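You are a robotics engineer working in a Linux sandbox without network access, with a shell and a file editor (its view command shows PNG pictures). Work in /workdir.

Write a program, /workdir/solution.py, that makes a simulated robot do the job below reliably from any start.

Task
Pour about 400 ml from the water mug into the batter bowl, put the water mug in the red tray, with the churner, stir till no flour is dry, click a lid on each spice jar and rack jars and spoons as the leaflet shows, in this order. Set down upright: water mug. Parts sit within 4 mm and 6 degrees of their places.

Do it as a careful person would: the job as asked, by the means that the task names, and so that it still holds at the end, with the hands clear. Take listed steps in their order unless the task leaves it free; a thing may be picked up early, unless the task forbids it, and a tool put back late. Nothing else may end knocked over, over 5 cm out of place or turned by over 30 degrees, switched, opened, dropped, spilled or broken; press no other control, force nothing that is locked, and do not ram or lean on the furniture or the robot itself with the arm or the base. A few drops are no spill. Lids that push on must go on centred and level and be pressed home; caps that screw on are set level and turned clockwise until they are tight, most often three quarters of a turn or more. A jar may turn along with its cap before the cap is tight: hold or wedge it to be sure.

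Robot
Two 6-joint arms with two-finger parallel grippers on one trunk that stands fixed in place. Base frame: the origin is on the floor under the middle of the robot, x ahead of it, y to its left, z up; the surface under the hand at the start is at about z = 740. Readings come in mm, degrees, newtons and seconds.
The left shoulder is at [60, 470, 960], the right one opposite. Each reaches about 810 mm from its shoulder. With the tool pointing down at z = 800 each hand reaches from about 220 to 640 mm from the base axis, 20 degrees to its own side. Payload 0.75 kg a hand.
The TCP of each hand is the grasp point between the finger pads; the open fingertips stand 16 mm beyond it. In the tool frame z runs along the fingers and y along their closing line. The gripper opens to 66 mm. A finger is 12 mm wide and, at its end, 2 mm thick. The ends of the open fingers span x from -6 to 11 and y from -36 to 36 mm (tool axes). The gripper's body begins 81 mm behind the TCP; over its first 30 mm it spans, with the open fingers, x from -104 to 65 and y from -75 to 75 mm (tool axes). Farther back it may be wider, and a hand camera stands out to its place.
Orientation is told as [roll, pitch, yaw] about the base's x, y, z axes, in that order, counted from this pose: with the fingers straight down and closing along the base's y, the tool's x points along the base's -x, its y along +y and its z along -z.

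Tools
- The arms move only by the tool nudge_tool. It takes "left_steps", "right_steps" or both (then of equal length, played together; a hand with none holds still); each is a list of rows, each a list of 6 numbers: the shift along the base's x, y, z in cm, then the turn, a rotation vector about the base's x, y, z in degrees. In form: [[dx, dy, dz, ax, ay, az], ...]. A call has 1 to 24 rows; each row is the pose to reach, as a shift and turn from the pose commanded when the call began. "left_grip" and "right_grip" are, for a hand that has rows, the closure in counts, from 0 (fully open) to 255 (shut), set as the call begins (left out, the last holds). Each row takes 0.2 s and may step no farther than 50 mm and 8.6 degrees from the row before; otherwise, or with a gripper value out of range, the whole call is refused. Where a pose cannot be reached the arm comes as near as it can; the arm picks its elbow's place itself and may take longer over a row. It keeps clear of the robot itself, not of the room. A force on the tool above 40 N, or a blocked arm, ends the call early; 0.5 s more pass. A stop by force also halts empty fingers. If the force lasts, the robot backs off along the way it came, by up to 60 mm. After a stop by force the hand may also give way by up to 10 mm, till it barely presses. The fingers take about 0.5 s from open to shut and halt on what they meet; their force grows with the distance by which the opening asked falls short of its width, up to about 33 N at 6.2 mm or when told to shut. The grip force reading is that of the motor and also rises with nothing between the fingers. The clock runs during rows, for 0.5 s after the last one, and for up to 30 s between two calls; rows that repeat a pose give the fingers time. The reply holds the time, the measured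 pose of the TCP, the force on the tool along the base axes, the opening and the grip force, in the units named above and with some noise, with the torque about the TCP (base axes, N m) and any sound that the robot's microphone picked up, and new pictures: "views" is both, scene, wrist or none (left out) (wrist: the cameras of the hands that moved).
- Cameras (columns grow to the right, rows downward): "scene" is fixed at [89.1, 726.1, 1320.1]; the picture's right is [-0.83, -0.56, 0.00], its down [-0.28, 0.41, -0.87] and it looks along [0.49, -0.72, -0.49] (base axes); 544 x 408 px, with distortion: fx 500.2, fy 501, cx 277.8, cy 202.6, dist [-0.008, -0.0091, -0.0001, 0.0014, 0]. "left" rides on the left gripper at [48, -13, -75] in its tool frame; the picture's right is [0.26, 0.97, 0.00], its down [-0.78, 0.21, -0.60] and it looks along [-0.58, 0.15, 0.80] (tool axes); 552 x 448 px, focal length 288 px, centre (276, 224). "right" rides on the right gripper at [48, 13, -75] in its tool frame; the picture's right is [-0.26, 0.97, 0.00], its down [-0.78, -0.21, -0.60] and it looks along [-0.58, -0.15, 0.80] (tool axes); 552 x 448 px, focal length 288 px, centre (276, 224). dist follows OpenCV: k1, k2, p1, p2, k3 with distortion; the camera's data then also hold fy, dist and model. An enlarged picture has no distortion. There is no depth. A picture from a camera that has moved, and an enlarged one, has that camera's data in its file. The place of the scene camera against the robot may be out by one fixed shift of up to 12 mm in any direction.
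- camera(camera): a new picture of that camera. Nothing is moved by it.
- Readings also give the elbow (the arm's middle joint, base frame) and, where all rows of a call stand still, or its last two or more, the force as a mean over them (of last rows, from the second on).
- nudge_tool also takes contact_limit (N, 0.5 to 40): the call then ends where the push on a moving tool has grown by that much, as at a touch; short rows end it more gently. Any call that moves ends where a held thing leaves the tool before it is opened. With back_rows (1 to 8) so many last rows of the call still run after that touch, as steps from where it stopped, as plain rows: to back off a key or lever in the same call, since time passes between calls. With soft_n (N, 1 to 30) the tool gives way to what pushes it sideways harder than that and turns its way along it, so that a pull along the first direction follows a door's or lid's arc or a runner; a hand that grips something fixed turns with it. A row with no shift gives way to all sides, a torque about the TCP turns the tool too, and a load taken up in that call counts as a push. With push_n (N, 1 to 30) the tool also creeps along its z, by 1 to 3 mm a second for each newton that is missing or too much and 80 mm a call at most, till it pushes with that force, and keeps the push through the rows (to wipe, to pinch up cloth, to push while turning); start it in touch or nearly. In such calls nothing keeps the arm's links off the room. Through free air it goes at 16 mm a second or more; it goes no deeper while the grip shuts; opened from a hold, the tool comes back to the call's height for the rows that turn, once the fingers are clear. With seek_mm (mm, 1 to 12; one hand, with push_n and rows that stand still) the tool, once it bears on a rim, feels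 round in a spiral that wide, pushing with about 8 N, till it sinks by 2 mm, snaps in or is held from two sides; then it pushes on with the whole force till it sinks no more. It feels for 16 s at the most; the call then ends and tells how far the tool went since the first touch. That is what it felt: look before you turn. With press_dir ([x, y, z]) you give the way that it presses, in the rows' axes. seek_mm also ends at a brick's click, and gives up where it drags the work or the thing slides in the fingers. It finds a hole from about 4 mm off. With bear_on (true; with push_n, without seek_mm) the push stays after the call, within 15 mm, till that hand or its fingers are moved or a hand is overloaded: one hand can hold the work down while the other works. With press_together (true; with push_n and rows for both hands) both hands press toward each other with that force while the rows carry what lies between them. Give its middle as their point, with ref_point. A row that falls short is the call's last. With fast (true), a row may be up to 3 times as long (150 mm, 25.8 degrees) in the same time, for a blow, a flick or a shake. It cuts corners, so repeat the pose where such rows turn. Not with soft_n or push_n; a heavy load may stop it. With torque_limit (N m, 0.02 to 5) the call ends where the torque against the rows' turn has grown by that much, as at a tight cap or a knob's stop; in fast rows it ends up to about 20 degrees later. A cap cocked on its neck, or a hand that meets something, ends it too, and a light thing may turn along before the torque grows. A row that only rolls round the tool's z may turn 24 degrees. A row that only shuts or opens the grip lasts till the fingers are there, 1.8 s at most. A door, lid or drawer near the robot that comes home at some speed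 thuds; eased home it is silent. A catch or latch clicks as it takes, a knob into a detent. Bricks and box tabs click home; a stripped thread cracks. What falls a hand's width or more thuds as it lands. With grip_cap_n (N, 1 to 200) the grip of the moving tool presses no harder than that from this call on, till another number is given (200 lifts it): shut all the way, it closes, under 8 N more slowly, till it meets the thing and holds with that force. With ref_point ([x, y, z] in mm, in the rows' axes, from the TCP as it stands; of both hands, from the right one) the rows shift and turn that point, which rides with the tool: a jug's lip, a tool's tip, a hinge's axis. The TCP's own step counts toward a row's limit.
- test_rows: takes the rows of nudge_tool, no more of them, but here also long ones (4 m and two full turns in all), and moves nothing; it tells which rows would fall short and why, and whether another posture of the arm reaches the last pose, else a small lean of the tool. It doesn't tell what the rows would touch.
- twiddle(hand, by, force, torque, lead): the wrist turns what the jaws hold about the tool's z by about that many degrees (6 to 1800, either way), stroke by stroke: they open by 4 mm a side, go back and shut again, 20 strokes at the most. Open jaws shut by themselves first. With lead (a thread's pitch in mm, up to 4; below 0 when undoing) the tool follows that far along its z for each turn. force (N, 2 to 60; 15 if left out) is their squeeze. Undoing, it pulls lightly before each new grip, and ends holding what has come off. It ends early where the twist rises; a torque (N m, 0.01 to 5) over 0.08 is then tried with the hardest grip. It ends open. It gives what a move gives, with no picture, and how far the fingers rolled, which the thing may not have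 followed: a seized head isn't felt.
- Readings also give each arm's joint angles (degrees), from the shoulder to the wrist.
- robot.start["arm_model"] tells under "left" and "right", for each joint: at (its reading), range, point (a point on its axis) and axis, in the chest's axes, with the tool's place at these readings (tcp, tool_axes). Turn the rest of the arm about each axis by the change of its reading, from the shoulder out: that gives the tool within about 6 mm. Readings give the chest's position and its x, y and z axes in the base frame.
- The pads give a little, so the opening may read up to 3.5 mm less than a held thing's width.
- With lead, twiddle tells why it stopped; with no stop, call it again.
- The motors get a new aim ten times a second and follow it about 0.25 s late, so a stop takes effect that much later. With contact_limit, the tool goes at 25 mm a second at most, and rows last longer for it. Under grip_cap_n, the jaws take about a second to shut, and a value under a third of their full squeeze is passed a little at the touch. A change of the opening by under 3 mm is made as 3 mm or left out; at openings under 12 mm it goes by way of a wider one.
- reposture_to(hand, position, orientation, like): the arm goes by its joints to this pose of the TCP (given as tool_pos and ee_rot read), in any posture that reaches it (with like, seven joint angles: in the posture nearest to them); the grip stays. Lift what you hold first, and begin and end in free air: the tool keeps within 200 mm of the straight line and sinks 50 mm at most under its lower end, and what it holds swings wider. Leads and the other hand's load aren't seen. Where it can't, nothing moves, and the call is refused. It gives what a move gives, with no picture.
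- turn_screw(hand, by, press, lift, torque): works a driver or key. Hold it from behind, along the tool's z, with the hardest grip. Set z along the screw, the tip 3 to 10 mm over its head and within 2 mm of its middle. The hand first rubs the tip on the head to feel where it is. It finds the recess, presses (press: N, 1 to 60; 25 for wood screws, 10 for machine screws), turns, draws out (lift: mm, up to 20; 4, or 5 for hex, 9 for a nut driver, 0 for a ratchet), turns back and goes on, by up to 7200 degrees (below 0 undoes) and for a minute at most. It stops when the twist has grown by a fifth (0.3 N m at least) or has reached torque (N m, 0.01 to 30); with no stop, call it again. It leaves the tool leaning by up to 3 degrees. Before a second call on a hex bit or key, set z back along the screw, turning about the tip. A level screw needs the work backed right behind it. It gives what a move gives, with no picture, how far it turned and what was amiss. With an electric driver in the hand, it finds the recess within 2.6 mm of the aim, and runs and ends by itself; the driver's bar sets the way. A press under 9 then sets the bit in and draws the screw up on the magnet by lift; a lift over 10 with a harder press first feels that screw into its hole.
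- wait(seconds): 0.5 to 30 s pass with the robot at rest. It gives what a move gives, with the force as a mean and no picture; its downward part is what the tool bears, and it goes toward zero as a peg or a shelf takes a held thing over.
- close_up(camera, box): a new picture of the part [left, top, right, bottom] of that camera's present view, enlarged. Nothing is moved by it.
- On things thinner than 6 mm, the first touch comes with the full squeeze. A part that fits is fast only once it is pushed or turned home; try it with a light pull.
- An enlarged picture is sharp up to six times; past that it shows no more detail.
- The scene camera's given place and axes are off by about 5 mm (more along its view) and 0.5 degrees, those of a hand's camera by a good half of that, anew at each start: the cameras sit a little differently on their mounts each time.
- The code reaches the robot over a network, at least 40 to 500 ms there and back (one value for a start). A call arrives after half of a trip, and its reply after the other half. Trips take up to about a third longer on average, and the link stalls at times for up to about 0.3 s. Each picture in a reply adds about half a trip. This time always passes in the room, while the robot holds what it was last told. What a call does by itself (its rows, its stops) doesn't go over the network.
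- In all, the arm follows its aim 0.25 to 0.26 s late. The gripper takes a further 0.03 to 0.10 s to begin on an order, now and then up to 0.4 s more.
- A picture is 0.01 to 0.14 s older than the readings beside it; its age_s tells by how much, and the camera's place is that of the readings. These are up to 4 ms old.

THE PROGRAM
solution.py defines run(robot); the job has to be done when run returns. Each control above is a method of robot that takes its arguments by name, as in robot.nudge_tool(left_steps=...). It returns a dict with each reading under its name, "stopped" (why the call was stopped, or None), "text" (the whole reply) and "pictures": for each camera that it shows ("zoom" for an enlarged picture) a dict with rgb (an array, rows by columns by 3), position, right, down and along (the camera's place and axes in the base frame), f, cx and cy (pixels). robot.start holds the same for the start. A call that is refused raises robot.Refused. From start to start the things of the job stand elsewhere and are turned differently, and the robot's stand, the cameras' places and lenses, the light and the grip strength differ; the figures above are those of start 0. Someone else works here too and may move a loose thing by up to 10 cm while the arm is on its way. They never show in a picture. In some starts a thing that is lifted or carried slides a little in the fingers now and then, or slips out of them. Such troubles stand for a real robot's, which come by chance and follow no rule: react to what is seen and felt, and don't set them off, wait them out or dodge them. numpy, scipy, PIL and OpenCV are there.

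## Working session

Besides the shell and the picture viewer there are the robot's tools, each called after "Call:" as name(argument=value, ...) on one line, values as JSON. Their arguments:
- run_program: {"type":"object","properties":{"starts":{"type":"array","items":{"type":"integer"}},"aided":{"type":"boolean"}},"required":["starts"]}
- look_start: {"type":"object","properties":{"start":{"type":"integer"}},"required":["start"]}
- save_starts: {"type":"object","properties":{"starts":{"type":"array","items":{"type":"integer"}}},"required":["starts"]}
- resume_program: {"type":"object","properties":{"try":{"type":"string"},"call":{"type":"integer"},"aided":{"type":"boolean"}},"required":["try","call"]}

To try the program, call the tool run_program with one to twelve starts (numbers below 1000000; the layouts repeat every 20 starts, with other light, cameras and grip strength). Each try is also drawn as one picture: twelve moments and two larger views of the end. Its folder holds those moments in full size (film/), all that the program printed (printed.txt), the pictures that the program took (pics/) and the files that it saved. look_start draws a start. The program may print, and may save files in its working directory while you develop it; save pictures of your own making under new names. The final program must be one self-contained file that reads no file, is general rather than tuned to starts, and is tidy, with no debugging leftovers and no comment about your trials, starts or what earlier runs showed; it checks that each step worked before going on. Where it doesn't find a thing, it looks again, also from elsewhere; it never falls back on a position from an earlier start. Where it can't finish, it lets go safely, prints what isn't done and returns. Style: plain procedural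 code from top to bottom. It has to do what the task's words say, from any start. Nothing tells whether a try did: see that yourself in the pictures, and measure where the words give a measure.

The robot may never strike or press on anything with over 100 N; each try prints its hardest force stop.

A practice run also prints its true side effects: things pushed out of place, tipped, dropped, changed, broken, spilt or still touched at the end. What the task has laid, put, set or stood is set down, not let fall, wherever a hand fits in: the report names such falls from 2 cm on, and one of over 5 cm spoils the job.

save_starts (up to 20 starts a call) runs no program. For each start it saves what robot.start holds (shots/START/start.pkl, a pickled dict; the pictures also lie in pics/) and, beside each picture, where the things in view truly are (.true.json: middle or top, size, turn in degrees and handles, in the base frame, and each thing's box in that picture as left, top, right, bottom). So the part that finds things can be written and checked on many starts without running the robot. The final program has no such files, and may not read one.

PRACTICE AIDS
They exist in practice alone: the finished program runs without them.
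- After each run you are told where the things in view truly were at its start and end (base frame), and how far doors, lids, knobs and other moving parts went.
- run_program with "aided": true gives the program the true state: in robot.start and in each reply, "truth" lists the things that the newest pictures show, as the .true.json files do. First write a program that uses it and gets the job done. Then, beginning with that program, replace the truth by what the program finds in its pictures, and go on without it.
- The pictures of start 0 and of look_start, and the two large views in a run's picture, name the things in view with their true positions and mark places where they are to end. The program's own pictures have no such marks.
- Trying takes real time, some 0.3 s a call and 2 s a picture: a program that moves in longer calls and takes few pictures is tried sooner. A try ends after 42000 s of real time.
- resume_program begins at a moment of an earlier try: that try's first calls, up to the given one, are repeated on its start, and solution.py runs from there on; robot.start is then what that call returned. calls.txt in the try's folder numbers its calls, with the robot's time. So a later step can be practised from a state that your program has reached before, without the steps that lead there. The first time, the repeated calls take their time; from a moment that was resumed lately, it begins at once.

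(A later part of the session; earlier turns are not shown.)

Call:
run_program(starts=[100,101,102,103,105,106,109,111,112,115,117,119], aided=true)

```text
start 100: the program ran to its end; ended at 713 s after 379 calls; force stops 0; side effects: none; picture: runs/028_start100/film.png
truly, at the start (base frame, mm): water mug middle [539.0, 286.0, 805.0], turned 109.0 degrees; batter bowl middle [640.0, 100.0, 780.0], turned -92.0 degrees; mug tray top [734.0, 281.0, 745.0], turned -86.0 degrees; churner middle [455.0, 146.0, 756.0], turned -1.0 degrees; teak spice rack middle [688.0, -176.0, 754.0], turned -92.0 degrees; turmeric jar middle [459.0, -82.0, 769.0], turned -33.0 degrees; chilli jar middle [315.0, -185.0, 769.0], turned -129.0 degrees; mustard jar middle [545.0, -297.0, 769.0], turned -46.0 degrees; salt jar middle [547.0, -162.0, 769.0], turned -137.0 degrees; cumin jar middle [461.0, -318.0, 769.0], turned 82.0 degrees; coriander jar middle [373.0, -276.0, 769.0], turned 89.0 degrees; tasting spoon middle [772.0, -435.0, 758.0], turned -78.0 degrees; tasting spoon middle [684.0, -482.0, 758.0], turned -104.0 degrees; steel jar lid middle [376.0, 252.0, 747.0], turned 15.0 degrees; steel jar lid middle [561.0, -58.0, 747.0], turned -102.0 degrees; steel jar lid middle [347.0, 90.0, 747.0], turned 167.0 degrees
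truly, at the end (base frame, mm): water mug middle [539.0, 286.0, 805.0], turned 109.0 degrees; batter bowl middle [640.0, 100.0, 780.0], turned -92.0 degrees; mug tray top [734.0, 281.0, 745.0], turned -86.0 degrees; churner middle [456.0, 146.0, 756.0], turned -1.0 degrees; teak spice rack middle [653.0, -193.0, 754.0], turned -83.0 degrees; turmeric jar middle [678.0, -69.0, 783.0], turned -41.0 degrees; chilli jar middle [686.0, -132.0, 783.0], turned -134.0 degrees; mustard jar middle [694.0, -197.0, 783.0], turned 38.0 degrees; salt jar middle [611.0, -78.0, 783.0], turned -125.0 degrees; cumin jar middle [619.0, -141.0, 783.0], turned 109.0 degrees; coriander jar middle [626.0, -205.0, 783.0], turned 97.0 degrees; tasting spoon middle [663.0, -266.0, 772.0], turned -171.0 degrees; tasting spoon middle [671.0, -319.0, 772.0], turned -172.0 degrees; steel jar lid middle [611.0, -78.0, 808.0], turned -36.0 degrees; steel jar lid middle [678.0, -69.0, 808.0], turned -73.0 degrees; steel jar lid middle [626.0, -205.0, 808.0], turned -24.0 degrees
All done.

start 101: the program ran to its end; ended at 517 s after 225 calls; force stops 0; side effects: none; picture: runs/028_start101/film.png
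truly, at the start (base frame, mm): water mug middle [452.0, 331.0, 805.0], turned -158.0 degrees; batter bowl middle [584.0, 63.0, 780.0], turned -93.0 degrees; mug tray top [622.0, 250.0, 745.0], turned -107.0 degrees; churner middle [450.0, 113.0, 756.0], turned 2.0 degrees; teak spice rack middle [629.0, -243.0, 754.0], turned -91.0 degrees; turmeric jar middle [485.0, -251.0, 769.0], turned 86.0 degrees; chilli jar middle [295.0, 39.0, 769.0], turned 12.0 degrees; mustard jar middle [509.0, -318.0, 769.0], turned 88.0 degrees; salt jar middle [402.0, -280.0, 769.0], turned 46.0 degrees; cumin jar middle [661.0, -519.0, 769.0], turned 92.0 degrees; coriander jar middle [280.0, -264.0, 769.0], turned -162.0 degrees; tasting spoon middle [422.0, -583.0, 758.0], turned 151.0 degrees; tasting spoon middle [570.0, -506.0, 758.0], turned -96.0 degrees; steel jar lid middle [317.0, -43.0, 747.0], turned 149.0 degrees; steel jar lid middle [463.0, -87.0, 747.0], turned 103.0 degrees; steel jar lid middle [490.0, -165.0, 747.0], turned 172.0 degrees
truly, at the end (base frame, mm): water mug middle [452.0, 331.0, 805.0], turned -158.0 degrees; batter bowl middle [584.0, 63.0, 780.0], turned -93.0 degrees; mug tray top [622.0, 250.0, 745.0], turned -107.0 degrees; churner middle [449.0, 112.0, 756.0], turned 3.0 degrees; teak spice rack middle [629.0, -243.0, 754.0], turned -91.0 degrees; turmeric jar middle [671.0, -124.0, 783.0], turned 154.0 degrees; chilli jar middle [670.0, -188.0, 783.0], turned -12.0 degrees; mustard jar middle [670.0, -252.0, 783.0], turned 104.0 degrees; salt jar middle [603.0, -123.0, 783.0], turned 49.0 degrees; cumin jar middle [602.0, -187.0, 783.0], turned 141.0 degrees; coriander jar middle [602.0, -251.0, 783.0], turned -167.0 degrees; tasting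 spoon middle [627.0, -316.0, 772.0], turned 180.0 degrees; tasting spoon middle [627.0, -371.0, 772.0], turned 179.0 degrees; steel jar lid middle [670.0, -188.0, 808.0], turned 121.0 degrees; steel jar lid middle [602.0, -187.0, 808.0], turned 102.0 degrees; steel jar lid middle [671.0, -124.0, 808.0], turned -128.0 degrees
All done.

start 102: the program ran to its end; ended at 766 s after 408 calls; force stops 0; side effects: none; picture: runs/028_start102/film.png
truly, at the start (base frame, mm): water mug middle [475.0, 293.0, 805.0], turned -175.0 degrees; batter bowl middle [630.0, 55.0, 780.0], turned -90.0 degrees; mug tray top [641.0, 250.0, 745.0], turned -66.0 degrees; churner middle [455.0, 106.0, 756.0], turned -2.0 degrees; teak spice rack middle [703.0, -225.0, 754.0], turned -88.0 degrees; turmeric jar middle [391.0, -20.0, 769.0], turned -102.0 degrees; chilli jar middle [367.0, 143.0, 769.0], turned -148.0 degrees; mustard jar middle [311.0, -187.0, 769.0], turned 9.0 degrees; salt jar middle [564.0, -271.0, 769.0], turned 11.0 degrees; cumin jar middle [738.0, -559.0, 769.0], turned 167.0 degrees; coriander jar middle [519.0, 190.0, 769.0], turned -74.0 degrees; tasting spoon middle [385.0, -357.0, 758.0], turned -171.0 degrees; tasting spoon middle [599.0, -542.0, 758.0], turned -91.0 degrees; steel jar lid middle [544.0, -81.0, 747.0], turned 103.0 degrees; steel jar lid middle [567.0, -168.0, 747.0], turned 97.0 degrees; steel jar lid middle [551.0, -387.0, 747.0], turned -78.0 degrees
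truly, at the end (base frame, mm): water mug middle [475.0, 293.0, 805.0], turned -175.0 degrees; batter bowl middle [630.0, 55.0, 780.0], turned -90.0 degrees; churner middle [456.0, 106.0, 756.0], turned -1.0 degrees; teak spice rack middle [672.0, -235.0, 754.0], turned -80.0 degrees; turmeric jar middle [690.0, -111.0, 783.0], turned -124.0 degrees; chilli jar middle [273.0, -117.0, 769.0], turned -170.0 degrees; mustard jar middle [713.0, -237.0, 783.0], turned -18.0 degrees; salt jar middle [624.0, -123.0, 783.0], turned 24.0 degrees; cumin jar middle [635.0, -186.0, 783.0], turned -141.0 degrees; coriander jar middle [647.0, -249.0, 783.0], turned -180.0 degrees; tasting spoon middle [688.0, -305.0, 772.0], turned -177.0 degrees; tasting spoon middle [693.0, -362.0, 772.0], turned -169.0 degrees; steel jar lid middle [690.0, -111.0, 808.0], turned 86.0 degrees; steel jar lid middle [273.0, -117.0, 794.0], turned 124.0 degrees; steel jar lid middle [624.0, -123.0, 808.0], turned -50.0 degrees; steel jar lid middle [713.0, -237.0, 808.0], turned -147.0 degrees
Not done: rack the chilli jar; rack spoon 1.

start 103: the program ran to its end; ended at 1045 s after 582 calls; force stops 0; side effects: none; picture: runs/028_start103/film.png
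truly, at the start (base frame, mm): water mug middle [497.0, 390.0, 805.0], turned 115.0 degrees; batter bowl middle [637.0, 202.0, 780.0], turned -176.0 degrees; mug tray top [751.0, 379.0, 745.0], turned -88.0 degrees; churner middle [405.0, 246.0, 756.0], turned -1.0 degrees; teak spice rack middle [632.0, -90.0, 754.0], turned -88.0 degrees; turmeric jar middle [507.0, -93.0, 769.0], turned -70.0 degrees; chilli jar middle [489.0, 117.0, 769.0], turned 177.0 degrees; mustard jar middle [451.0, -18.0, 769.0], turned -175.0 degrees; salt jar middle [339.0, 31.0, 769.0], turned 99.0 degrees; cumin jar middle [511.0, -167.0, 769.0], turned 18.0 degrees; coriander jar middle [330.0, 193.0, 769.0], turned -17.0 degrees; tasting spoon middle [695.0, -350.0, 758.0], turned -98.0 degrees; tasting spoon middle [604.0, -344.0, 758.0], turned -109.0 degrees; steel jar lid middle [424.0, 55.0, 747.0], turned -92.0 degrees; steel jar lid middle [305.0, -225.0, 747.0], turned 17.0 degrees; steel jar lid middle [235.0, 54.0, 747.0], turned -147.0 degrees
truly, at the end (base frame, mm): water mug middle [497.0, 390.0, 805.0], turned 115.0 degrees; batter bowl middle [637.0, 202.0, 780.0], turned -176.0 degrees; mug tray top [751.0, 379.0, 745.0], turned -88.0 degrees; churner middle [446.0, 132.0, 756.0], turned -147.0 degrees; teak spice rack middle [683.0, -48.0, 754.0], turned -89.0 degrees; turmeric jar middle [278.0, -115.0, 769.0], turned -48.0 degrees; chilli jar middle [351.0, -140.0, 769.0], turned 177.0 degrees; mustard jar middle [428.0, -86.0, 769.0], turned 180.0 degrees; salt jar middle [479.0, -213.0, 769.0], turned 72.0 degrees; cumin jar middle [504.0, -413.0, 769.0], turned -7.0 degrees; coriander jar middle [656.0, -58.0, 783.0], turned -134.0 degrees; tasting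 spoon middle [686.0, -177.0, 772.0], turned -178.0 degrees; tasting spoon middle [579.0, -513.0, 758.0], turned 175.0 degrees; steel jar lid middle [278.0, -115.0, 794.0], turned -112.0 degrees; steel jar lid middle [351.0, -140.0, 794.0], turned 18.0 degrees; steel jar lid middle [656.0, -58.0, 808.0], turned -177.0 degrees
Not done: rack the turmeric jar; rack the chilli jar; rack the mustard jar; rack the salt jar; rack the cumin jar; rack spoon 2.

start 105: the program ran to its end; ended at 658 s after 325 calls; force stops 7, the hardest at 80 N; side effects: none; picture: runs/028_start105/film.png
truly, at the start (base frame, mm): water mug middle [495.0, 242.0, 805.0], turned 120.0 degrees; batter bowl middle [606.0, 53.0, 780.0], turned -94.0 degrees; mug tray top [710.0, 269.0, 745.0], turned -73.0 degrees; churner middle [365.0, 122.0, 756.0], turned 10.0 degrees; teak spice rack middle [643.0, -245.0, 754.0], turned -95.0 degrees; turmeric jar middle [600.0, -589.0, 769.0], turned -16.0 degrees; chilli jar middle [284.0, -298.0, 769.0], turned -68.0 degrees; mustard jar middle [603.0, -459.0, 769.0], turned -147.0 degrees; salt jar middle [512.0, -202.0, 769.0], turned 125.0 degrees; cumin jar middle [418.0, -146.0, 769.0], turned 14.0 degrees; coriander jar middle [500.0, -359.0, 769.0], turned 64.0 degrees; tasting spoon middle [691.0, -562.0, 758.0], turned -100.0 degrees; tasting spoon middle [501.0, -629.0, 758.0], turned -134.0 degrees; steel jar lid middle [299.0, -66.0, 747.0], turned -103.0 degrees; steel jar lid middle [382.0, -309.0, 747.0], turned -5.0 degrees; steel jar lid middle [436.0, -219.0, 747.0], turned -102.0 degrees
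truly, at the end (base frame, mm): water mug middle [495.0, 242.0, 805.0], turned 120.0 degrees; batter bowl middle [606.0, 53.0, 780.0], turned -94.0 degrees; churner middle [434.0, -19.0, 761.0], turned -5.0 degrees; teak spice rack middle [643.0, -245.0, 754.0], turned -95.0 degrees; turmeric jar middle [693.0, -129.0, 783.0], turned 24.0 degrees; chilli jar middle [355.0, -227.0, 769.0], turned -91.0 degrees; mustard jar middle [682.0, -256.0, 783.0], turned -134.0 degrees; salt jar middle [625.0, -124.0, 783.0], turned 121.0 degrees; cumin jar middle [445.0, -183.0, 761.0], turned 14.0 degrees; coriander jar middle [615.0, -251.0, 783.0], turned 70.0 degrees; tasting spoon middle [632.0, -372.0, 772.0], turned 174.0 degrees; tasting spoon middle [638.0, -316.0, 772.0], turned 176.0 degrees; steel jar lid middle [300.0, -52.0, 747.0], turned -112.0 degrees; steel jar lid middle [693.0, -129.0, 808.0], turned -3.0 degrees; steel jar lid middle [625.0, -124.0, 808.0], turned -114.0 degrees; steel jar lid middle [682.0, -256.0, 808.0], turned -127.0 degrees
Not done: put the churner back; close the chilli jar; close the cumin jar; rack the chilli jar; rack the cumin jar.

start 106: the program ran to its end; ended at 584 s after 286 calls; force stops 1, the hardest at 40 N; side effects: none; picture: runs/028_start106/film.png
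truly, at the start (base frame, mm): water mug middle [465.0, 436.0, 805.0], turned 74.0 degrees; batter bowl middle [672.0, 149.0, 780.0], turned -83.0 degrees; mug tray top [679.0, 334.0, 745.0], turned -84.0 degrees; churner middle [440.0, 163.0, 756.0], turned 3.0 degrees; teak spice rack middle [669.0, -143.0, 754.0], turned -90.0 degrees; turmeric jar middle [297.0, -296.0, 769.0], turned -66.0 degrees; chilli jar middle [346.0, 114.0, 769.0], turned -40.0 degrees; mustard jar middle [550.0, -386.0, 769.0], turned 149.0 degrees; salt jar middle [524.0, -157.0, 769.0], turned -151.0 degrees; cumin jar middle [314.0, -117.0, 769.0], turned -115.0 degrees; coriander jar middle [521.0, 68.0, 769.0], turned 93.0 degrees; tasting spoon middle [742.0, -395.0, 758.0], turned -70.0 degrees; tasting spoon middle [640.0, -406.0, 758.0], turned -96.0 degrees; steel jar lid middle [537.0, -299.0, 747.0], turned -26.0 degrees; steel jar lid middle [362.0, -32.0, 747.0], turned 98.0 degrees; steel jar lid middle [461.0, -44.0, 747.0], turned 43.0 degrees
truly, at the end (base frame, mm): water mug middle [465.0, 436.0, 805.0], turned 74.0 degrees; batter bowl middle [672.0, 149.0, 780.0], turned -83.0 degrees; mug tray top [679.0, 334.0, 745.0], turned -84.0 degrees; churner middle [441.0, 165.0, 756.0], turned 7.0 degrees; teak spice rack middle [635.0, -161.0, 754.0], turned -81.0 degrees; turmeric jar middle [657.0, -37.0, 783.0], turned -67.0 degrees; chilli jar middle [666.0, -101.0, 783.0], turned -56.0 degrees; mustard jar middle [676.0, -164.0, 783.0], turned 118.0 degrees; salt jar middle [589.0, -48.0, 783.0], turned -156.0 degrees; cumin jar middle [599.0, -111.0, 783.0], turned -131.0 degrees; coriander jar middle [609.0, -174.0, 783.0], turned 55.0 degrees; tasting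 spoon middle [656.0, -287.0, 772.0], turned -171.0 degrees; tasting spoon middle [646.0, -236.0, 772.0], turned -171.0 degrees; steel jar lid middle [657.0, -37.0, 808.0], turned 4.0 degrees; steel jar lid middle [609.0, -174.0, 808.0], turned 92.0 degrees; steel jar lid middle [599.0, -111.0, 808.0], turned 36.0 degrees
All done.

start 109: the program ran to its end; ended at 509 s after 248 calls; force stops 0; side effects: none; picture: runs/028_start109/film.png
truly, at the start (base frame, mm): water mug middle [494.0, 290.0, 805.0], turned 113.0 degrees; batter bowl middle [582.0, 108.0, 780.0], turned -90.0 degrees; mug tray top [723.0, 315.0, 745.0], turned -95.0 degrees; churner middle [398.0, 190.0, 756.0], turned -2.0 degrees; teak spice rack middle [634.0, -180.0, 754.0], turned -88.0 degrees; turmeric jar middle [260.0, -265.0, 769.0], turned -128.0 degrees; chilli jar middle [517.0, -42.0, 769.0], turned -82.0 degrees; mustard jar middle [367.0, -490.0, 769.0], turned 174.0 degrees; salt jar middle [505.0, -230.0, 769.0], turned 99.0 degrees; cumin jar middle [458.0, -298.0, 769.0], turned 88.0 degrees; coriander jar middle [324.0, -10.0, 769.0], turned -67.0 degrees; tasting spoon middle [739.0, -470.0, 758.0], turned -132.0 degrees; tasting spoon middle [588.0, -436.0, 758.0], turned -77.0 degrees; steel jar lid middle [411.0, -128.0, 747.0], turned 83.0 degrees; steel jar lid middle [507.0, -119.0, 747.0], turned -99.0 degrees; steel jar lid middle [374.0, -358.0, 747.0], turned 52.0 degrees
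truly, at the end (base frame, mm): water mug middle [494.0, 290.0, 805.0], turned 113.0 degrees; batter bowl middle [582.0, 108.0, 780.0], turned -90.0 degrees; mug tray top [723.0, 315.0, 745.0], turned -95.0 degrees; churner middle [399.0, 190.0, 756.0], turned -2.0 degrees; teak spice rack middle [627.0, -184.0, 754.0], turned -88.0 degrees; turmeric jar middle [664.0, -63.0, 783.0], turned -154.0 degrees; chilli jar middle [666.0, -127.0, 783.0], turned -79.0 degrees; mustard jar middle [668.0, -192.0, 783.0], turned -142.0 degrees; salt jar middle [596.0, -65.0, 783.0], turned 107.0 degrees; cumin jar middle [598.0, -129.0, 783.0], turned 106.0 degrees; coriander jar middle [600.0, -193.0, 783.0], turned -91.0 degrees; tasting spoon middle [634.0, -310.0, 772.0], turned -178.0 degrees; tasting spoon middle [628.0, -256.0, 772.0], turned -179.0 degrees; steel jar lid middle [666.0, -127.0, 808.0], turned 83.0 degrees; steel jar lid middle [596.0, -65.0, 808.0], turned -99.0 degrees; steel jar lid middle [668.0, -192.0, 808.0], turned 72.0 degrees
All done.

start 111: the program ran to its end; ended at 624 s after 306 calls; force stops 0; side effects: none; picture: runs/028_start111/film.png
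truly, at the start (base frame, mm): water mug middle [495.0, 392.0, 805.0], turned 120.0 degrees; batter bowl middle [614.0, 203.0, 780.0], turned -87.0 degrees; mug tray top [639.0, 380.0, 745.0], turned -88.0 degrees; churner middle [397.0, 266.0, 756.0], turned -3.0 degrees; teak spice rack middle [630.0, -90.0, 754.0], turned -90.0 degrees; turmeric jar middle [473.0, -75.0, 769.0], turned -62.0 degrees; chilli jar middle [474.0, 115.0, 769.0], turned 167.0 degrees; mustard jar middle [655.0, -290.0, 769.0], turned -102.0 degrees; salt jar middle [354.0, -73.0, 769.0], turned 115.0 degrees; cumin jar middle [512.0, -447.0, 769.0], turned 155.0 degrees; coriander jar middle [386.0, 72.0, 769.0], turned 81.0 degrees; tasting spoon middle [725.0, -436.0, 758.0], turned -13.0 degrees; tasting spoon middle [585.0, -331.0, 758.0], turned -87.0 degrees; steel jar lid middle [323.0, 285.0, 747.0], turned -25.0 degrees; steel jar lid middle [438.0, -2.0, 747.0], turned -108.0 degrees; steel jar lid middle [337.0, -158.0, 747.0], turned 128.0 degrees
truly, at the end (base frame, mm): water mug middle [495.0, 392.0, 805.0], turned 120.0 degrees; batter bowl middle [614.0, 203.0, 780.0], turned -87.0 degrees; mug tray top [639.0, 380.0, 745.0], turned -88.0 degrees; churner middle [399.0, 266.0, 756.0], turned -2.0 degrees; teak spice rack middle [602.0, -108.0, 754.0], turned -83.0 degrees; turmeric jar middle [627.0, 14.0, 783.0], turned -74.0 degrees; chilli jar middle [635.0, -48.0, 783.0], turned -155.0 degrees; salt jar middle [560.0, 7.0, 783.0], turned 167.0 degrees; cumin jar middle [567.0, -57.0, 783.0], turned -160.0 degrees; coriander jar middle [576.0, -121.0, 783.0], turned 67.0 degrees; tasting spoon middle [618.0, -234.0, 772.0], turned -173.0 degrees; tasting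 spoon middle [610.0, -182.0, 772.0], turned -173.0 degrees; steel jar lid middle [635.0, -48.0, 808.0], turned -12.0 degrees; steel jar lid middle [576.0, -121.0, 808.0], turned -134.0 degrees; steel jar lid middle [560.0, 7.0, 808.0], turned -172.0 degrees; steel jar lid middle [627.0, 14.0, 808.0], turned 125.0 degrees
All done.

start 112: the program ran to its end; ended at 778 s after 419 calls; force stops 0; side effects: none; picture: runs/028_start112/film.png
truly, at the start (base frame, mm): water mug middle [479.0, 354.0, 805.0], turned -89.0 degrees; batter bowl middle [576.0, 152.0, 780.0], turned -98.0 degrees; mug tray top [619.0, 378.0, 745.0], turned -93.0 degrees; churner middle [405.0, 196.0, 756.0], turned -1.0 degrees; teak spice rack middle [649.0, -130.0, 754.0], turned -91.0 degrees; turmeric jar middle [374.0, -440.0, 769.0], turned 155.0 degrees; chilli jar middle [308.0, -55.0, 769.0], turned -71.0 degrees; mustard jar middle [481.0, -250.0, 769.0], turned -165.0 degrees; salt jar middle [307.0, 114.0, 769.0], turned -127.0 degrees; cumin jar middle [405.0, 35.0, 769.0], turned -95.0 degrees; coriander jar middle [498.0, -84.0, 769.0], turned -107.0 degrees; tasting spoon middle [684.0, -397.0, 758.0], turned 54.0 degrees; tasting spoon middle [576.0, -367.0, 758.0], turned 100.0 degrees; steel jar lid middle [327.0, 227.0, 747.0], turned -178.0 degrees; steel jar lid middle [408.0, -136.0, 747.0], turned -70.0 degrees; steel jar lid middle [401.0, -222.0, 747.0], turned 156.0 degrees
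truly, at the end (base frame, mm): water mug middle [479.0, 354.0, 805.0], turned -89.0 degrees; batter bowl middle [576.0, 152.0, 780.0], turned -98.0 degrees; mug tray top [619.0, 378.0, 745.0], turned -93.0 degrees; churner middle [402.0, 195.0, 756.0], turned -1.0 degrees; teak spice rack middle [622.0, -145.0, 754.0], turned -83.0 degrees; turmeric jar middle [371.0, -441.0, 769.0], turned 154.0 degrees; chilli jar middle [656.0, -85.0, 783.0], turned -97.0 degrees; mustard jar middle [662.0, -149.0, 783.0], turned -143.0 degrees; salt jar middle [297.0, -197.0, 769.0], turned -86.0 degrees; cumin jar middle [589.0, -93.0, 783.0], turned -115.0 degrees; coriander jar middle [596.0, -157.0, 783.0], turned -109.0 degrees; tasting spoon middle [635.0, -272.0, 772.0], turned -174.0 degrees; tasting spoon middle [630.0, -219.0, 772.0], turned -174.0 degrees; steel jar lid middle [371.0, -441.0, 794.0], turned 99.0 degrees; steel jar lid middle [589.0, -93.0, 808.0], turned -78.0 degrees; steel jar lid middle [596.0, -157.0, 808.0], turned 162.0 degrees
Not done: rack the turmeric jar; rack the salt jar.

start 115: the program ran to its end; ended at 641 s after 329 calls; force stops 0; side effects: none; picture: runs/028_start115/film.png
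truly, at the start (base frame, mm): water mug middle [519.0, 510.0, 805.0], turned -176.0 degrees; batter bowl middle [615.0, 210.0, 780.0], turned -97.0 degrees; mug tray top [678.0, 404.0, 745.0], turned -92.0 degrees; churner middle [440.0, 274.0, 756.0], turned -3.0 degrees; teak spice rack middle [608.0, -70.0, 754.0], turned -92.0 degrees; turmeric jar middle [275.0, -353.0, 769.0], turned 85.0 degrees; chilli jar middle [320.0, -42.0, 769.0], turned -151.0 degrees; mustard jar middle [513.0, -449.0, 769.0], turned 148.0 degrees; salt jar middle [649.0, -333.0, 769.0], turned -161.0 degrees; cumin jar middle [420.0, -111.0, 769.0], turned 8.0 degrees; coriander jar middle [376.0, 44.0, 769.0], turned 92.0 degrees; tasting spoon middle [748.0, -425.0, 758.0], turned -154.0 degrees; tasting spoon middle [569.0, -342.0, 758.0], turned -77.0 degrees; steel jar lid middle [331.0, 397.0, 747.0], turned 14.0 degrees; steel jar lid middle [417.0, -196.0, 747.0], turned -88.0 degrees; steel jar lid middle [346.0, 130.0, 747.0], turned -156.0 degrees
truly, at the end (base frame, mm): water mug middle [519.0, 510.0, 805.0], turned -176.0 degrees; batter bowl middle [615.0, 210.0, 780.0], turned -97.0 degrees; mug tray top [678.0, 404.0, 745.0], turned -92.0 degrees; churner middle [441.0, 274.0, 756.0], turned -2.0 degrees; teak spice rack middle [579.0, -91.0, 754.0], turned -86.0 degrees; turmeric jar middle [610.0, 30.0, 783.0], turned 93.0 degrees; chilli jar middle [615.0, -33.0, 783.0], turned -171.0 degrees; mustard jar middle [619.0, -97.0, 783.0], turned 179.0 degrees; salt jar middle [542.0, 25.0, 783.0], turned -135.0 degrees; cumin jar middle [547.0, -38.0, 783.0], turned 5.0 degrees; coriander jar middle [552.0, -102.0, 783.0], turned 78.0 degrees; tasting spoon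 middle [588.0, -220.0, 772.0], turned -176.0 degrees; tasting spoon middle [585.0, -167.0, 772.0], turned -175.0 degrees; steel jar lid middle [552.0, -102.0, 808.0], turned -56.0 degrees; steel jar lid middle [547.0, -38.0, 808.0], turned -83.0 degrees; steel jar lid middle [615.0, -33.0, 808.0], turned -154.0 degrees
All done.

start 117: the program ran to its end; ended at 706 s after 362 calls; force stops 0; side effects: none; picture: runs/028_start117/film.png
truly, at the start (base frame, mm): water mug middle [442.0, 376.0, 805.0], turned -138.0 degrees; batter bowl middle [582.0, 102.0, 780.0], turned -92.0 degrees; mug tray top [675.0, 295.0, 745.0], turned -75.0 degrees; churner middle [441.0, 143.0, 756.0], turned -1.0 degrees; teak spice rack middle [615.0, -174.0, 754.0], turned -92.0 degrees; turmeric jar middle [450.0, -532.0, 769.0], turned 0.0 degrees; chilli jar middle [346.0, 101.0, 769.0], turned -161.0 degrees; mustard jar middle [426.0, -453.0, 769.0], turned 153.0 degrees; salt jar middle [408.0, -115.0, 769.0], turned 93.0 degrees; cumin jar middle [745.0, -354.0, 769.0], turned 118.0 degrees; coriander jar middle [490.0, -49.0, 769.0], turned 71.0 degrees; tasting spoon middle [720.0, -441.0, 758.0], turned -4.0 degrees; tasting spoon middle [334.0, -156.0, 758.0], turned 86.0 degrees; steel jar lid middle [525.0, 257.0, 747.0], turned -87.0 degrees; steel jar lid middle [242.0, -176.0, 747.0], turned -78.0 degrees; steel jar lid middle [469.0, -227.0, 747.0], turned -65.0 degrees
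truly, at the end (base frame, mm): water mug middle [442.0, 376.0, 805.0], turned -138.0 degrees; batter bowl middle [582.0, 102.0, 780.0], turned -92.0 degrees; churner middle [432.0, 169.0, 756.0], turned -29.0 degrees; teak spice rack middle [615.0, -174.0, 754.0], turned -92.0 degrees; turmeric jar middle [659.0, -57.0, 783.0], turned 35.0 degrees; chilli jar middle [657.0, -121.0, 783.0], turned 159.0 degrees; mustard jar middle [655.0, -185.0, 783.0], turned -178.0 degrees; salt jar middle [591.0, -54.0, 783.0], turned 84.0 degrees; cumin jar middle [589.0, -118.0, 783.0], turned 78.0 degrees; coriander jar middle [587.0, -182.0, 783.0], turned 65.0 degrees; tasting spoon middle [611.0, -304.0, 772.0], turned 178.0 degrees; tasting spoon middle [611.0, -250.0, 772.0], turned 178.0 degrees; steel jar lid middle [657.0, -121.0, 808.0], turned -138.0 degrees; steel jar lid middle [587.0, -182.0, 808.0], turned -66.0 degrees; steel jar lid middle [591.0, -54.0, 808.0], turned -63.0 degrees; steel jar lid middle [655.0, -185.0, 808.0], turned -2.0 degrees
All done.

start 119: the program ran to its end; ended at 577 s after 323 calls; force stops 1, the hardest at 40 N; side effects: none; picture: runs/028_start119/film.png
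truly, at the start (base frame, mm): water mug middle [545.0, 292.0, 805.0], turned 120.0 degrees; batter bowl middle [585.0, 101.0, 780.0], turned -4.0 degrees; mug tray top [742.0, 318.0, 745.0], turned -61.0 degrees; churner middle [427.0, 183.0, 756.0], turned -2.0 degrees; teak spice rack middle [694.0, -182.0, 754.0], turned -84.0 degrees; turmeric jar middle [335.0, -322.0, 769.0], turned 71.0 degrees; chilli jar middle [327.0, -139.0, 769.0], turned -7.0 degrees; mustard jar middle [351.0, -502.0, 769.0], turned 96.0 degrees; salt jar middle [568.0, -203.0, 769.0], turned -87.0 degrees; cumin jar middle [550.0, -324.0, 769.0], turned -163.0 degrees; coriander jar middle [356.0, 180.0, 769.0], turned 80.0 degrees; tasting spoon middle [511.0, -536.0, 758.0], turned -85.0 degrees; tasting spoon middle [621.0, -473.0, 758.0], turned -85.0 degrees; steel jar lid middle [313.0, -15.0, 747.0], turned 164.0 degrees; steel jar lid middle [473.0, -100.0, 747.0], turned -75.0 degrees; steel jar lid middle [397.0, -146.0, 747.0], turned -94.0 degrees
truly, at the end (base frame, mm): water mug middle [545.0, 292.0, 805.0], turned 120.0 degrees; batter bowl middle [585.0, 101.0, 780.0], turned -4.0 degrees; mug tray top [742.0, 318.0, 745.0], turned -61.0 degrees; churner middle [428.0, 186.0, 756.0], turned -1.0 degrees; teak spice rack middle [630.0, -152.0, 754.0], turned -78.0 degrees; chilli jar middle [658.0, -89.0, 783.0], turned -15.0 degrees; mustard jar middle [671.0, -153.0, 783.0], turned 153.0 degrees; cumin jar middle [591.0, -104.0, 783.0], turned -128.0 degrees; coriander jar middle [605.0, -167.0, 783.0], turned 70.0 degrees; tasting spoon middle [657.0, -278.0, 772.0], turned -167.0 degrees; steel jar lid middle [644.0, -27.0, 808.0], turned 134.0 degrees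; steel jar lid middle [605.0, -167.0, 808.0], turned -67.0 degrees; steel jar lid middle [658.0, -89.0, 808.0], turned -82.0 degrees; steel jar lid middle [591.0, -104.0, 808.0], turned 76.0 degrees; steel jar lid middle [578.0, -42.0, 808.0], turned -18.0 degrees; steel jar lid middle [671.0, -153.0, 808.0], turned -117.0 degrees
All done.
```

```bash
cd /workdir; for d in runs/028_*; do echo "== $d $(grep -a END $d/dbg.txt) $(grep -a '===== stir' $d/dbg.txt | cut -c1-100)"; grep -a '!!!' $d/dbg.txt | cut -c1-150 | head -14; done
```

```text
== runs/028_start100 [379] END sim 712.6 cpu 63.3 [110] ===== stir the batter sim 266.8 cpu 54.5 wall 7.3
[239] !!! While trying to rack the turmeric jar: the rack is not where it was.
[379] !!! All done.
== runs/028_start101 [225] END sim 517.2 cpu 48.0 [40] ===== stir the batter sim 134.6 cpu 41.2 wall 5.4
[225] !!! All done.
== runs/028_start102 [408] END sim 765.5 cpu 60.3 [97] ===== stir the batter sim 231.3 cpu 48.1 wall 6.9
[214] !!! While trying to rack the chilli jar: the chilli is not where it was.
[231] !!! While trying to rack the chilli jar: the chilli is not where it was.
[248] !!! While trying to rack the chilli jar: the chilli is not where it was.
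[265] !!! While trying to rack the chilli jar: the chilli is not where it was.
[282] !!! While trying to rack the chilli jar: the chilli is not where it was.
[299] !!! While trying to rack the mustard jar: the mustard is not where it was.
[316] !!! While trying to rack the mustard jar: the mustard is not where it was.
[382] !!! While trying to rack spoon 1: spoon 1 is off the middle of its slot.
[382] !!! While trying to rack spoon 1: no hand can bring the spoon 1 to its place.
[383] !!! While trying to rack spoon 1: no hand can bring the spoon 1 to its place.
[383] !!! While trying to rack spoon 1: no hand can bring the spoon 1 to its place.
[383] !!! While trying to rack spoon 1: no hand can bring the spoon 1 to its place.
[383] !!! While trying to rack spoon 1: no hand can bring the spoon 1 to its place.
[383] !!! While trying to rack spoon 1: no hand can bring the spoon 1 to its place.
== runs/028_start103 [582] END sim 1044.7 cpu 72.7 [168] ===== stir the batter sim 365.1 cpu 53.2 wall 8.5
[85] !!! While trying to draw the rack near: there is no room to push the rack.
[93] !!! While trying to draw the rack near: there is no room to push the rack.
[102] !!! While trying to draw the rack near: there is no room to push the rack.
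[285] !!! While trying to rack the turmeric jar: there is no room to push the rack.
[302] !!! While trying to rack the turmeric jar: there is no room to push the rack.
[320] !!! While trying to rack the turmeric jar: there is no room to push the rack.
[336] !!! While trying to rack the turmeric jar: there is no room to push the rack.
[355] !!! While trying to rack the turmeric jar: there is no room to push the rack.
[373] !!! While trying to rack the chilli jar: there is no room to push the rack.
[390] !!! While trying to rack the chilli jar: there is no room to push the rack.
[407] !!! While trying to rack the chilli jar: there is no room to push the rack.
[425] !!! While trying to rack the chilli jar: there is no room to push the rack.
[442] !!! While trying to rack the chilli jar: there is no room to push the rack.
[459] !!! While trying to rack the mustard jar: there is no room to push the rack.
== runs/028_start105 [325] END sim 658.1 cpu 55.4 [58] ===== stir the batter sim 175.2 cpu 45.6 wall 5.9
[79] !!! While trying to put the churner back: the left arm was stopped: stopped in row 15 (left hand): the force on the tool passed its limit at 44 N
[82] !!! While trying to put the churner back: the left arm was stopped: stopped in row 6 (left hand): the force on the tool passed its limit at 40 N 
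[85] !!! While trying to put the churner back: something is under the left hand.
[87] !!! While trying to close the chilli jar: the lid 5 is not where it was.
[120] !!! While trying to close the chilli jar: the lid 5 is not where it was.
[124] !!! While trying to close the chilli jar: the right arm was stopped: stopped in row 3 (right hand): the force on the tool passed its limit at 49
[133] !!! While trying to close the chilli jar: the lid 5 is not where it was.
[138] !!! While trying to close the chilli jar: the right arm was stopped: stopped in row 3 (right hand): the force on the tool passed its limit at 53
[148] !!! While trying to close the cumin jar: the lid 4 is not where it was.
[156] !!! While trying to close the cumin jar: the right arm was stopped: stopped in row 6 (left hand): the force on the tool passed its limit at 45 N
[163] !!! While trying to close the cumin jar: the right arm was stopped: stopped in row 6 (left hand): the force on the tool passed its limit at 40 N
[176] !!! While trying to close the cumin jar: the cumin is not where it was.
[189] !!! While trying to close the cumin jar: the cumin has not been found.
[243] !!! While trying to rack the chilli jar: the chilli jar is not closed.
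== runs/028_start106 [286] END sim 583.8 cpu 58.6 [78] ===== stir the batter sim 199.8 cpu 46.3 wall 6.3
[99] !!! While trying to put the churner back: the left arm was stopped: stopped in row 12 (right hand): the force on the tool passed its limit at 40 
[112] !!! While trying to close the coriander jar: something is under the right hand.
[286] !!! All done.
== runs/028_start109 [248] END sim 509.4 cpu 55.9 [67] ===== stir the batter sim 183.2 cpu 47.9 wall 6.1
[32] !!! While trying to draw the rack near: the chilli is not where it was.
[148] !!! While trying to rack the turmeric jar: the turmeric is not where it was.
[248] !!! All done.
== runs/028_start111 [306] END sim 624.1 cpu 57.4 [105] ===== stir the batter sim 263.3 cpu 50.6 wall 7.4
[64] !!! While trying to draw the rack near: the mustard is not where it was.
[306] !!! All done.
== runs/028_start112 [419] END sim 777.8 cpu 59.5 [87] ===== stir the batter sim 209.5 cpu 47.1 wall 6.3
[179] !!! While trying to rack the turmeric jar: the turmeric is not where it was.
[196] !!! While trying to rack the turmeric jar: the turmeric is not where it was.
[213] !!! While trying to rack the turmeric jar: the turmeric is not where it was.
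[230] !!! While trying to rack the turmeric jar: the turmeric is not where it was.
[247] !!! While trying to rack the turmeric jar: the turmeric is not where it was.
[274] !!! While trying to rack the salt jar: the salt has moved.
[285] !!! While trying to rack the salt jar: the salt is not where it was.
[302] !!! While trying to rack the salt jar: the salt is not where it was.
[319] !!! While trying to rack the salt jar: the salt is not where it was.
[336] !!! While trying to rack the salt jar: the salt is not where it was.
[419] !!! Not done: rack the turmeric jar; rack the salt jar.
== runs/028_start115 [329] END sim 640.8 cpu 63.4 [88] ===== stir the batter sim 203.1 cpu 47.0 wall 6.5
[171] !!! While trying to rack the turmeric jar: the turmeric is not where it was.
[177] !!! While trying to rack the turmeric jar: the turmeric is not where it was.
[183] !!! While trying to rack the turmeric jar: the turmeric is not where it was.
[259] !!! While trying to rack spoon 1: the spoon 1 is not where it was.
[272] !!! While trying to rack spoon 1: the spoon 1 is not where it was.
[296] !!! While trying to rack spoon 2: the spoon 2 is not where it was.
[315] !!! While trying to rack spoon 2: spoon 2 is off the middle of its slot.
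[329] !!! All done.
== runs/028_start117 [362] END sim 706.1 cpu 61.3 [86] ===== stir the batter sim 225.1 cpu 48.5 wall 6.7
[42] !!! While trying to bring spoon 1 within reach: the cumin is not where it was.
[48] !!! While trying to bring spoon 1 within reach: the cumin is not where it was.
[54] !!! While trying to bring spoon 1 within reach: the cumin is not where it was.
[133] !!! While trying to close the chilli jar: the lid 4 is not where it was.
[362] !!! All done.
== runs/028_start119 [323] END sim 576.7 cpu 54.4 [75] ===== stir the batter sim 183.8 cpu 46.0 wall 6.4
[54] !!! While trying to draw the rack near: something is under the right hand.
[100] !!! While trying to close the coriander jar: the left arm was stopped: stopped in row 8 (left hand): the force on the tool passed its limit at 4
[142] !!! While trying to close the coriander jar: the lid does not go on the coriander jar.
[214] !!! While trying to rack the turmeric jar: the turmeric is not where it was.
[323] !!! All done.
```

```bash
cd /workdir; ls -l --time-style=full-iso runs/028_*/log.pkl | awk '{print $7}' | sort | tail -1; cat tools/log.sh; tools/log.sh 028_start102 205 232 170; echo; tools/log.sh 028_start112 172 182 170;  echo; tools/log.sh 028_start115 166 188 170
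```

```text
15:16:17.670535541
#!/bin/bash
# log.sh RUN from to
grep -av 'TEXT stops so far: [0-9]*, the hardest at [0-9]* N$' /workdir/runs/$1/dbg.txt | awk -F'[][]' -v a=$2 -v b=$3 '$2>=a && $2<=b' | sed 's/  */ /g; s/\[ /[/g; s/ \]/]/g' | cut -c1-${4:-170}
[205] TEXT right hand out of reach, approached as far as the arm can: row 3 (row 3: the arm can't take that pose from this posture; short by 24.0 mm and 8.0 degrees)
[205] sight chilli match 0.97 shown 1.00 [1.3 0.9 0.6] [0. 0. -0.] d 210.4
[213] settle [2.7 -55.4 58.7] 7 [-15.5 -50.9 42.]
[214] !!! While trying to rack the chilli jar: the chilli is not where it was.
[215] TEXT right hand out of reach, approached as far as the arm can: row 2 (row 2: the arm can't take that pose from this posture; short by 32.0 mm and 6.0 degrees)
[220] FIND 3 []
[220] GRIP chilli r tilt42 sw16 c1.5 r416
[221] sight chilli match 1.00 shown 1.00 [0.1 -0.2 0.1] [0. 0. -0.] d 220.7
[221] seen True chilli [279.5 -116.9] -0.2 jump 0.2 TRUE [273.0, -117.0, 769.0] yaw -170.0 tilt 0 z [740.0, 798.0]
[222] TEXT right hand out of reach, approached as far as the arm can: row 3 (row 3: the arm can't take that pose from this posture; short by 24.0 mm and 9.0 degrees)
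[222] sight chilli match 0.97 shown 1.00 [1. -0.5 0.3] [0. 0. -0.] d 211.0
[230] settle [-0.1 -57.6 55.5] 7 [-16.8 -49.7 35.9]
[231] !!! While trying to rack the chilli jar: the chilli is not where it was.
[232] TEXT right hand out of reach, approached as far as the arm can: row 2 (row 2: the arm can't take that pose from this posture; short by 31.0 mm and 7.0 degrees)

[178] settle [9.7 86.6 46.] 7 [-6.5 96. 34.3]
[179] !!! While trying to rack the turmeric jar: the turmeric is not where it was.

[166] sight turmeric match 1.00 shown 1.00 [2.3 -0.3 -0.2] [0. 0. 0.] d 227.3
[166] seen True turmeric [453.5 -540.] -10.6 jump 2.2 TRUE [458.0, -537.0, 769.0] yaw 48.0 tilt 0 z [740.0, 798.0]
[167] settle [0.5 -1. -0.3] 0 [0.5 -1. -0.3]
[168] TEXT heard: snap
[168] bear 26.0 snap 1 [-1.8 -1.1 -1.3] [-2.4 -0.1 8.] 0.0
[168] ===== rack the turmeric jar sim 363.5 cpu 50.0 wall 9.2
[168] GRIP turmeric r tilt56 sw0 c0.0 r399
[170] sight turmeric match 0.90 shown 1.00 [-0.9 0.2 -0.3] [0. -0. 0.] d 212.4
[170] seen True turmeric [452.4 -539.7] -4.5 jump 1.1 TRUE [458.0, -537.0, 769.0] yaw 47.0 tilt 0 z [740.0, 798.0]
[171] sight turmeric match 0.13 shown 1.00 [1.3 -2.6 -2.7] [0. 0. -0.2] d 147.1
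[171] !!! While trying to rack the turmeric jar: the turmeric is not where it was.
[175] FIND 3 []
[175] GRIP turmeric r tilt56 sw0 c0.0 r399
[176] sight turmeric match 0.87 shown 1.00 [-0.6 -0. 0.1] [-0. -0. 0.] d 212.5
[176] seen True turmeric [452.6 -539.8] -3.0 jump 0.7 TRUE [458.0, -537.0, 769.0] yaw 47.0 tilt 0 z [740.0, 798.0]
[177] sight turmeric match 0.17 shown 1.00 [2.4 -2.6 -0.6] [0. 0. -0.] d 149.3
[177] !!! While trying to rack the turmeric jar: the turmeric is not where it was.
[181] FIND 3 []
[181] GRIP turmeric r tilt56 sw0 c0.0 r399
[182] sight turmeric match 0.90 shown 1.00 [-0.4 0. -0.] [-0. -0. 0.] d 212.7
[182] seen True turmeric [452.7 -539.8] -6.7 jump 0.4 TRUE [458.0, -537.0, 769.0] yaw 47.0 tilt 0 z [740.0, 798.0]
[183] sight turmeric match 0.17 shown 1.00 [-0. -3.8 -2.4] [0. 0. -0.] d 148.2
[183] !!! While trying to rack the turmeric jar: the turmeric is not where it was.
[187] FIND 3 []
[187] GRIP turmeric r tilt56 sw0 c0.0 r399
[188] sight turmeric match 0.87 shown 1.00 [-0.8 0.1 0.2] [-0. -0. 0.] d 211.2
[188] seen True turmeric [452.6 -539.9] 1.8 jump 0.6 TRUE [458.0, -537.0, 769.0] yaw 47.0 tilt 0 z [740.0, 798.0]
```

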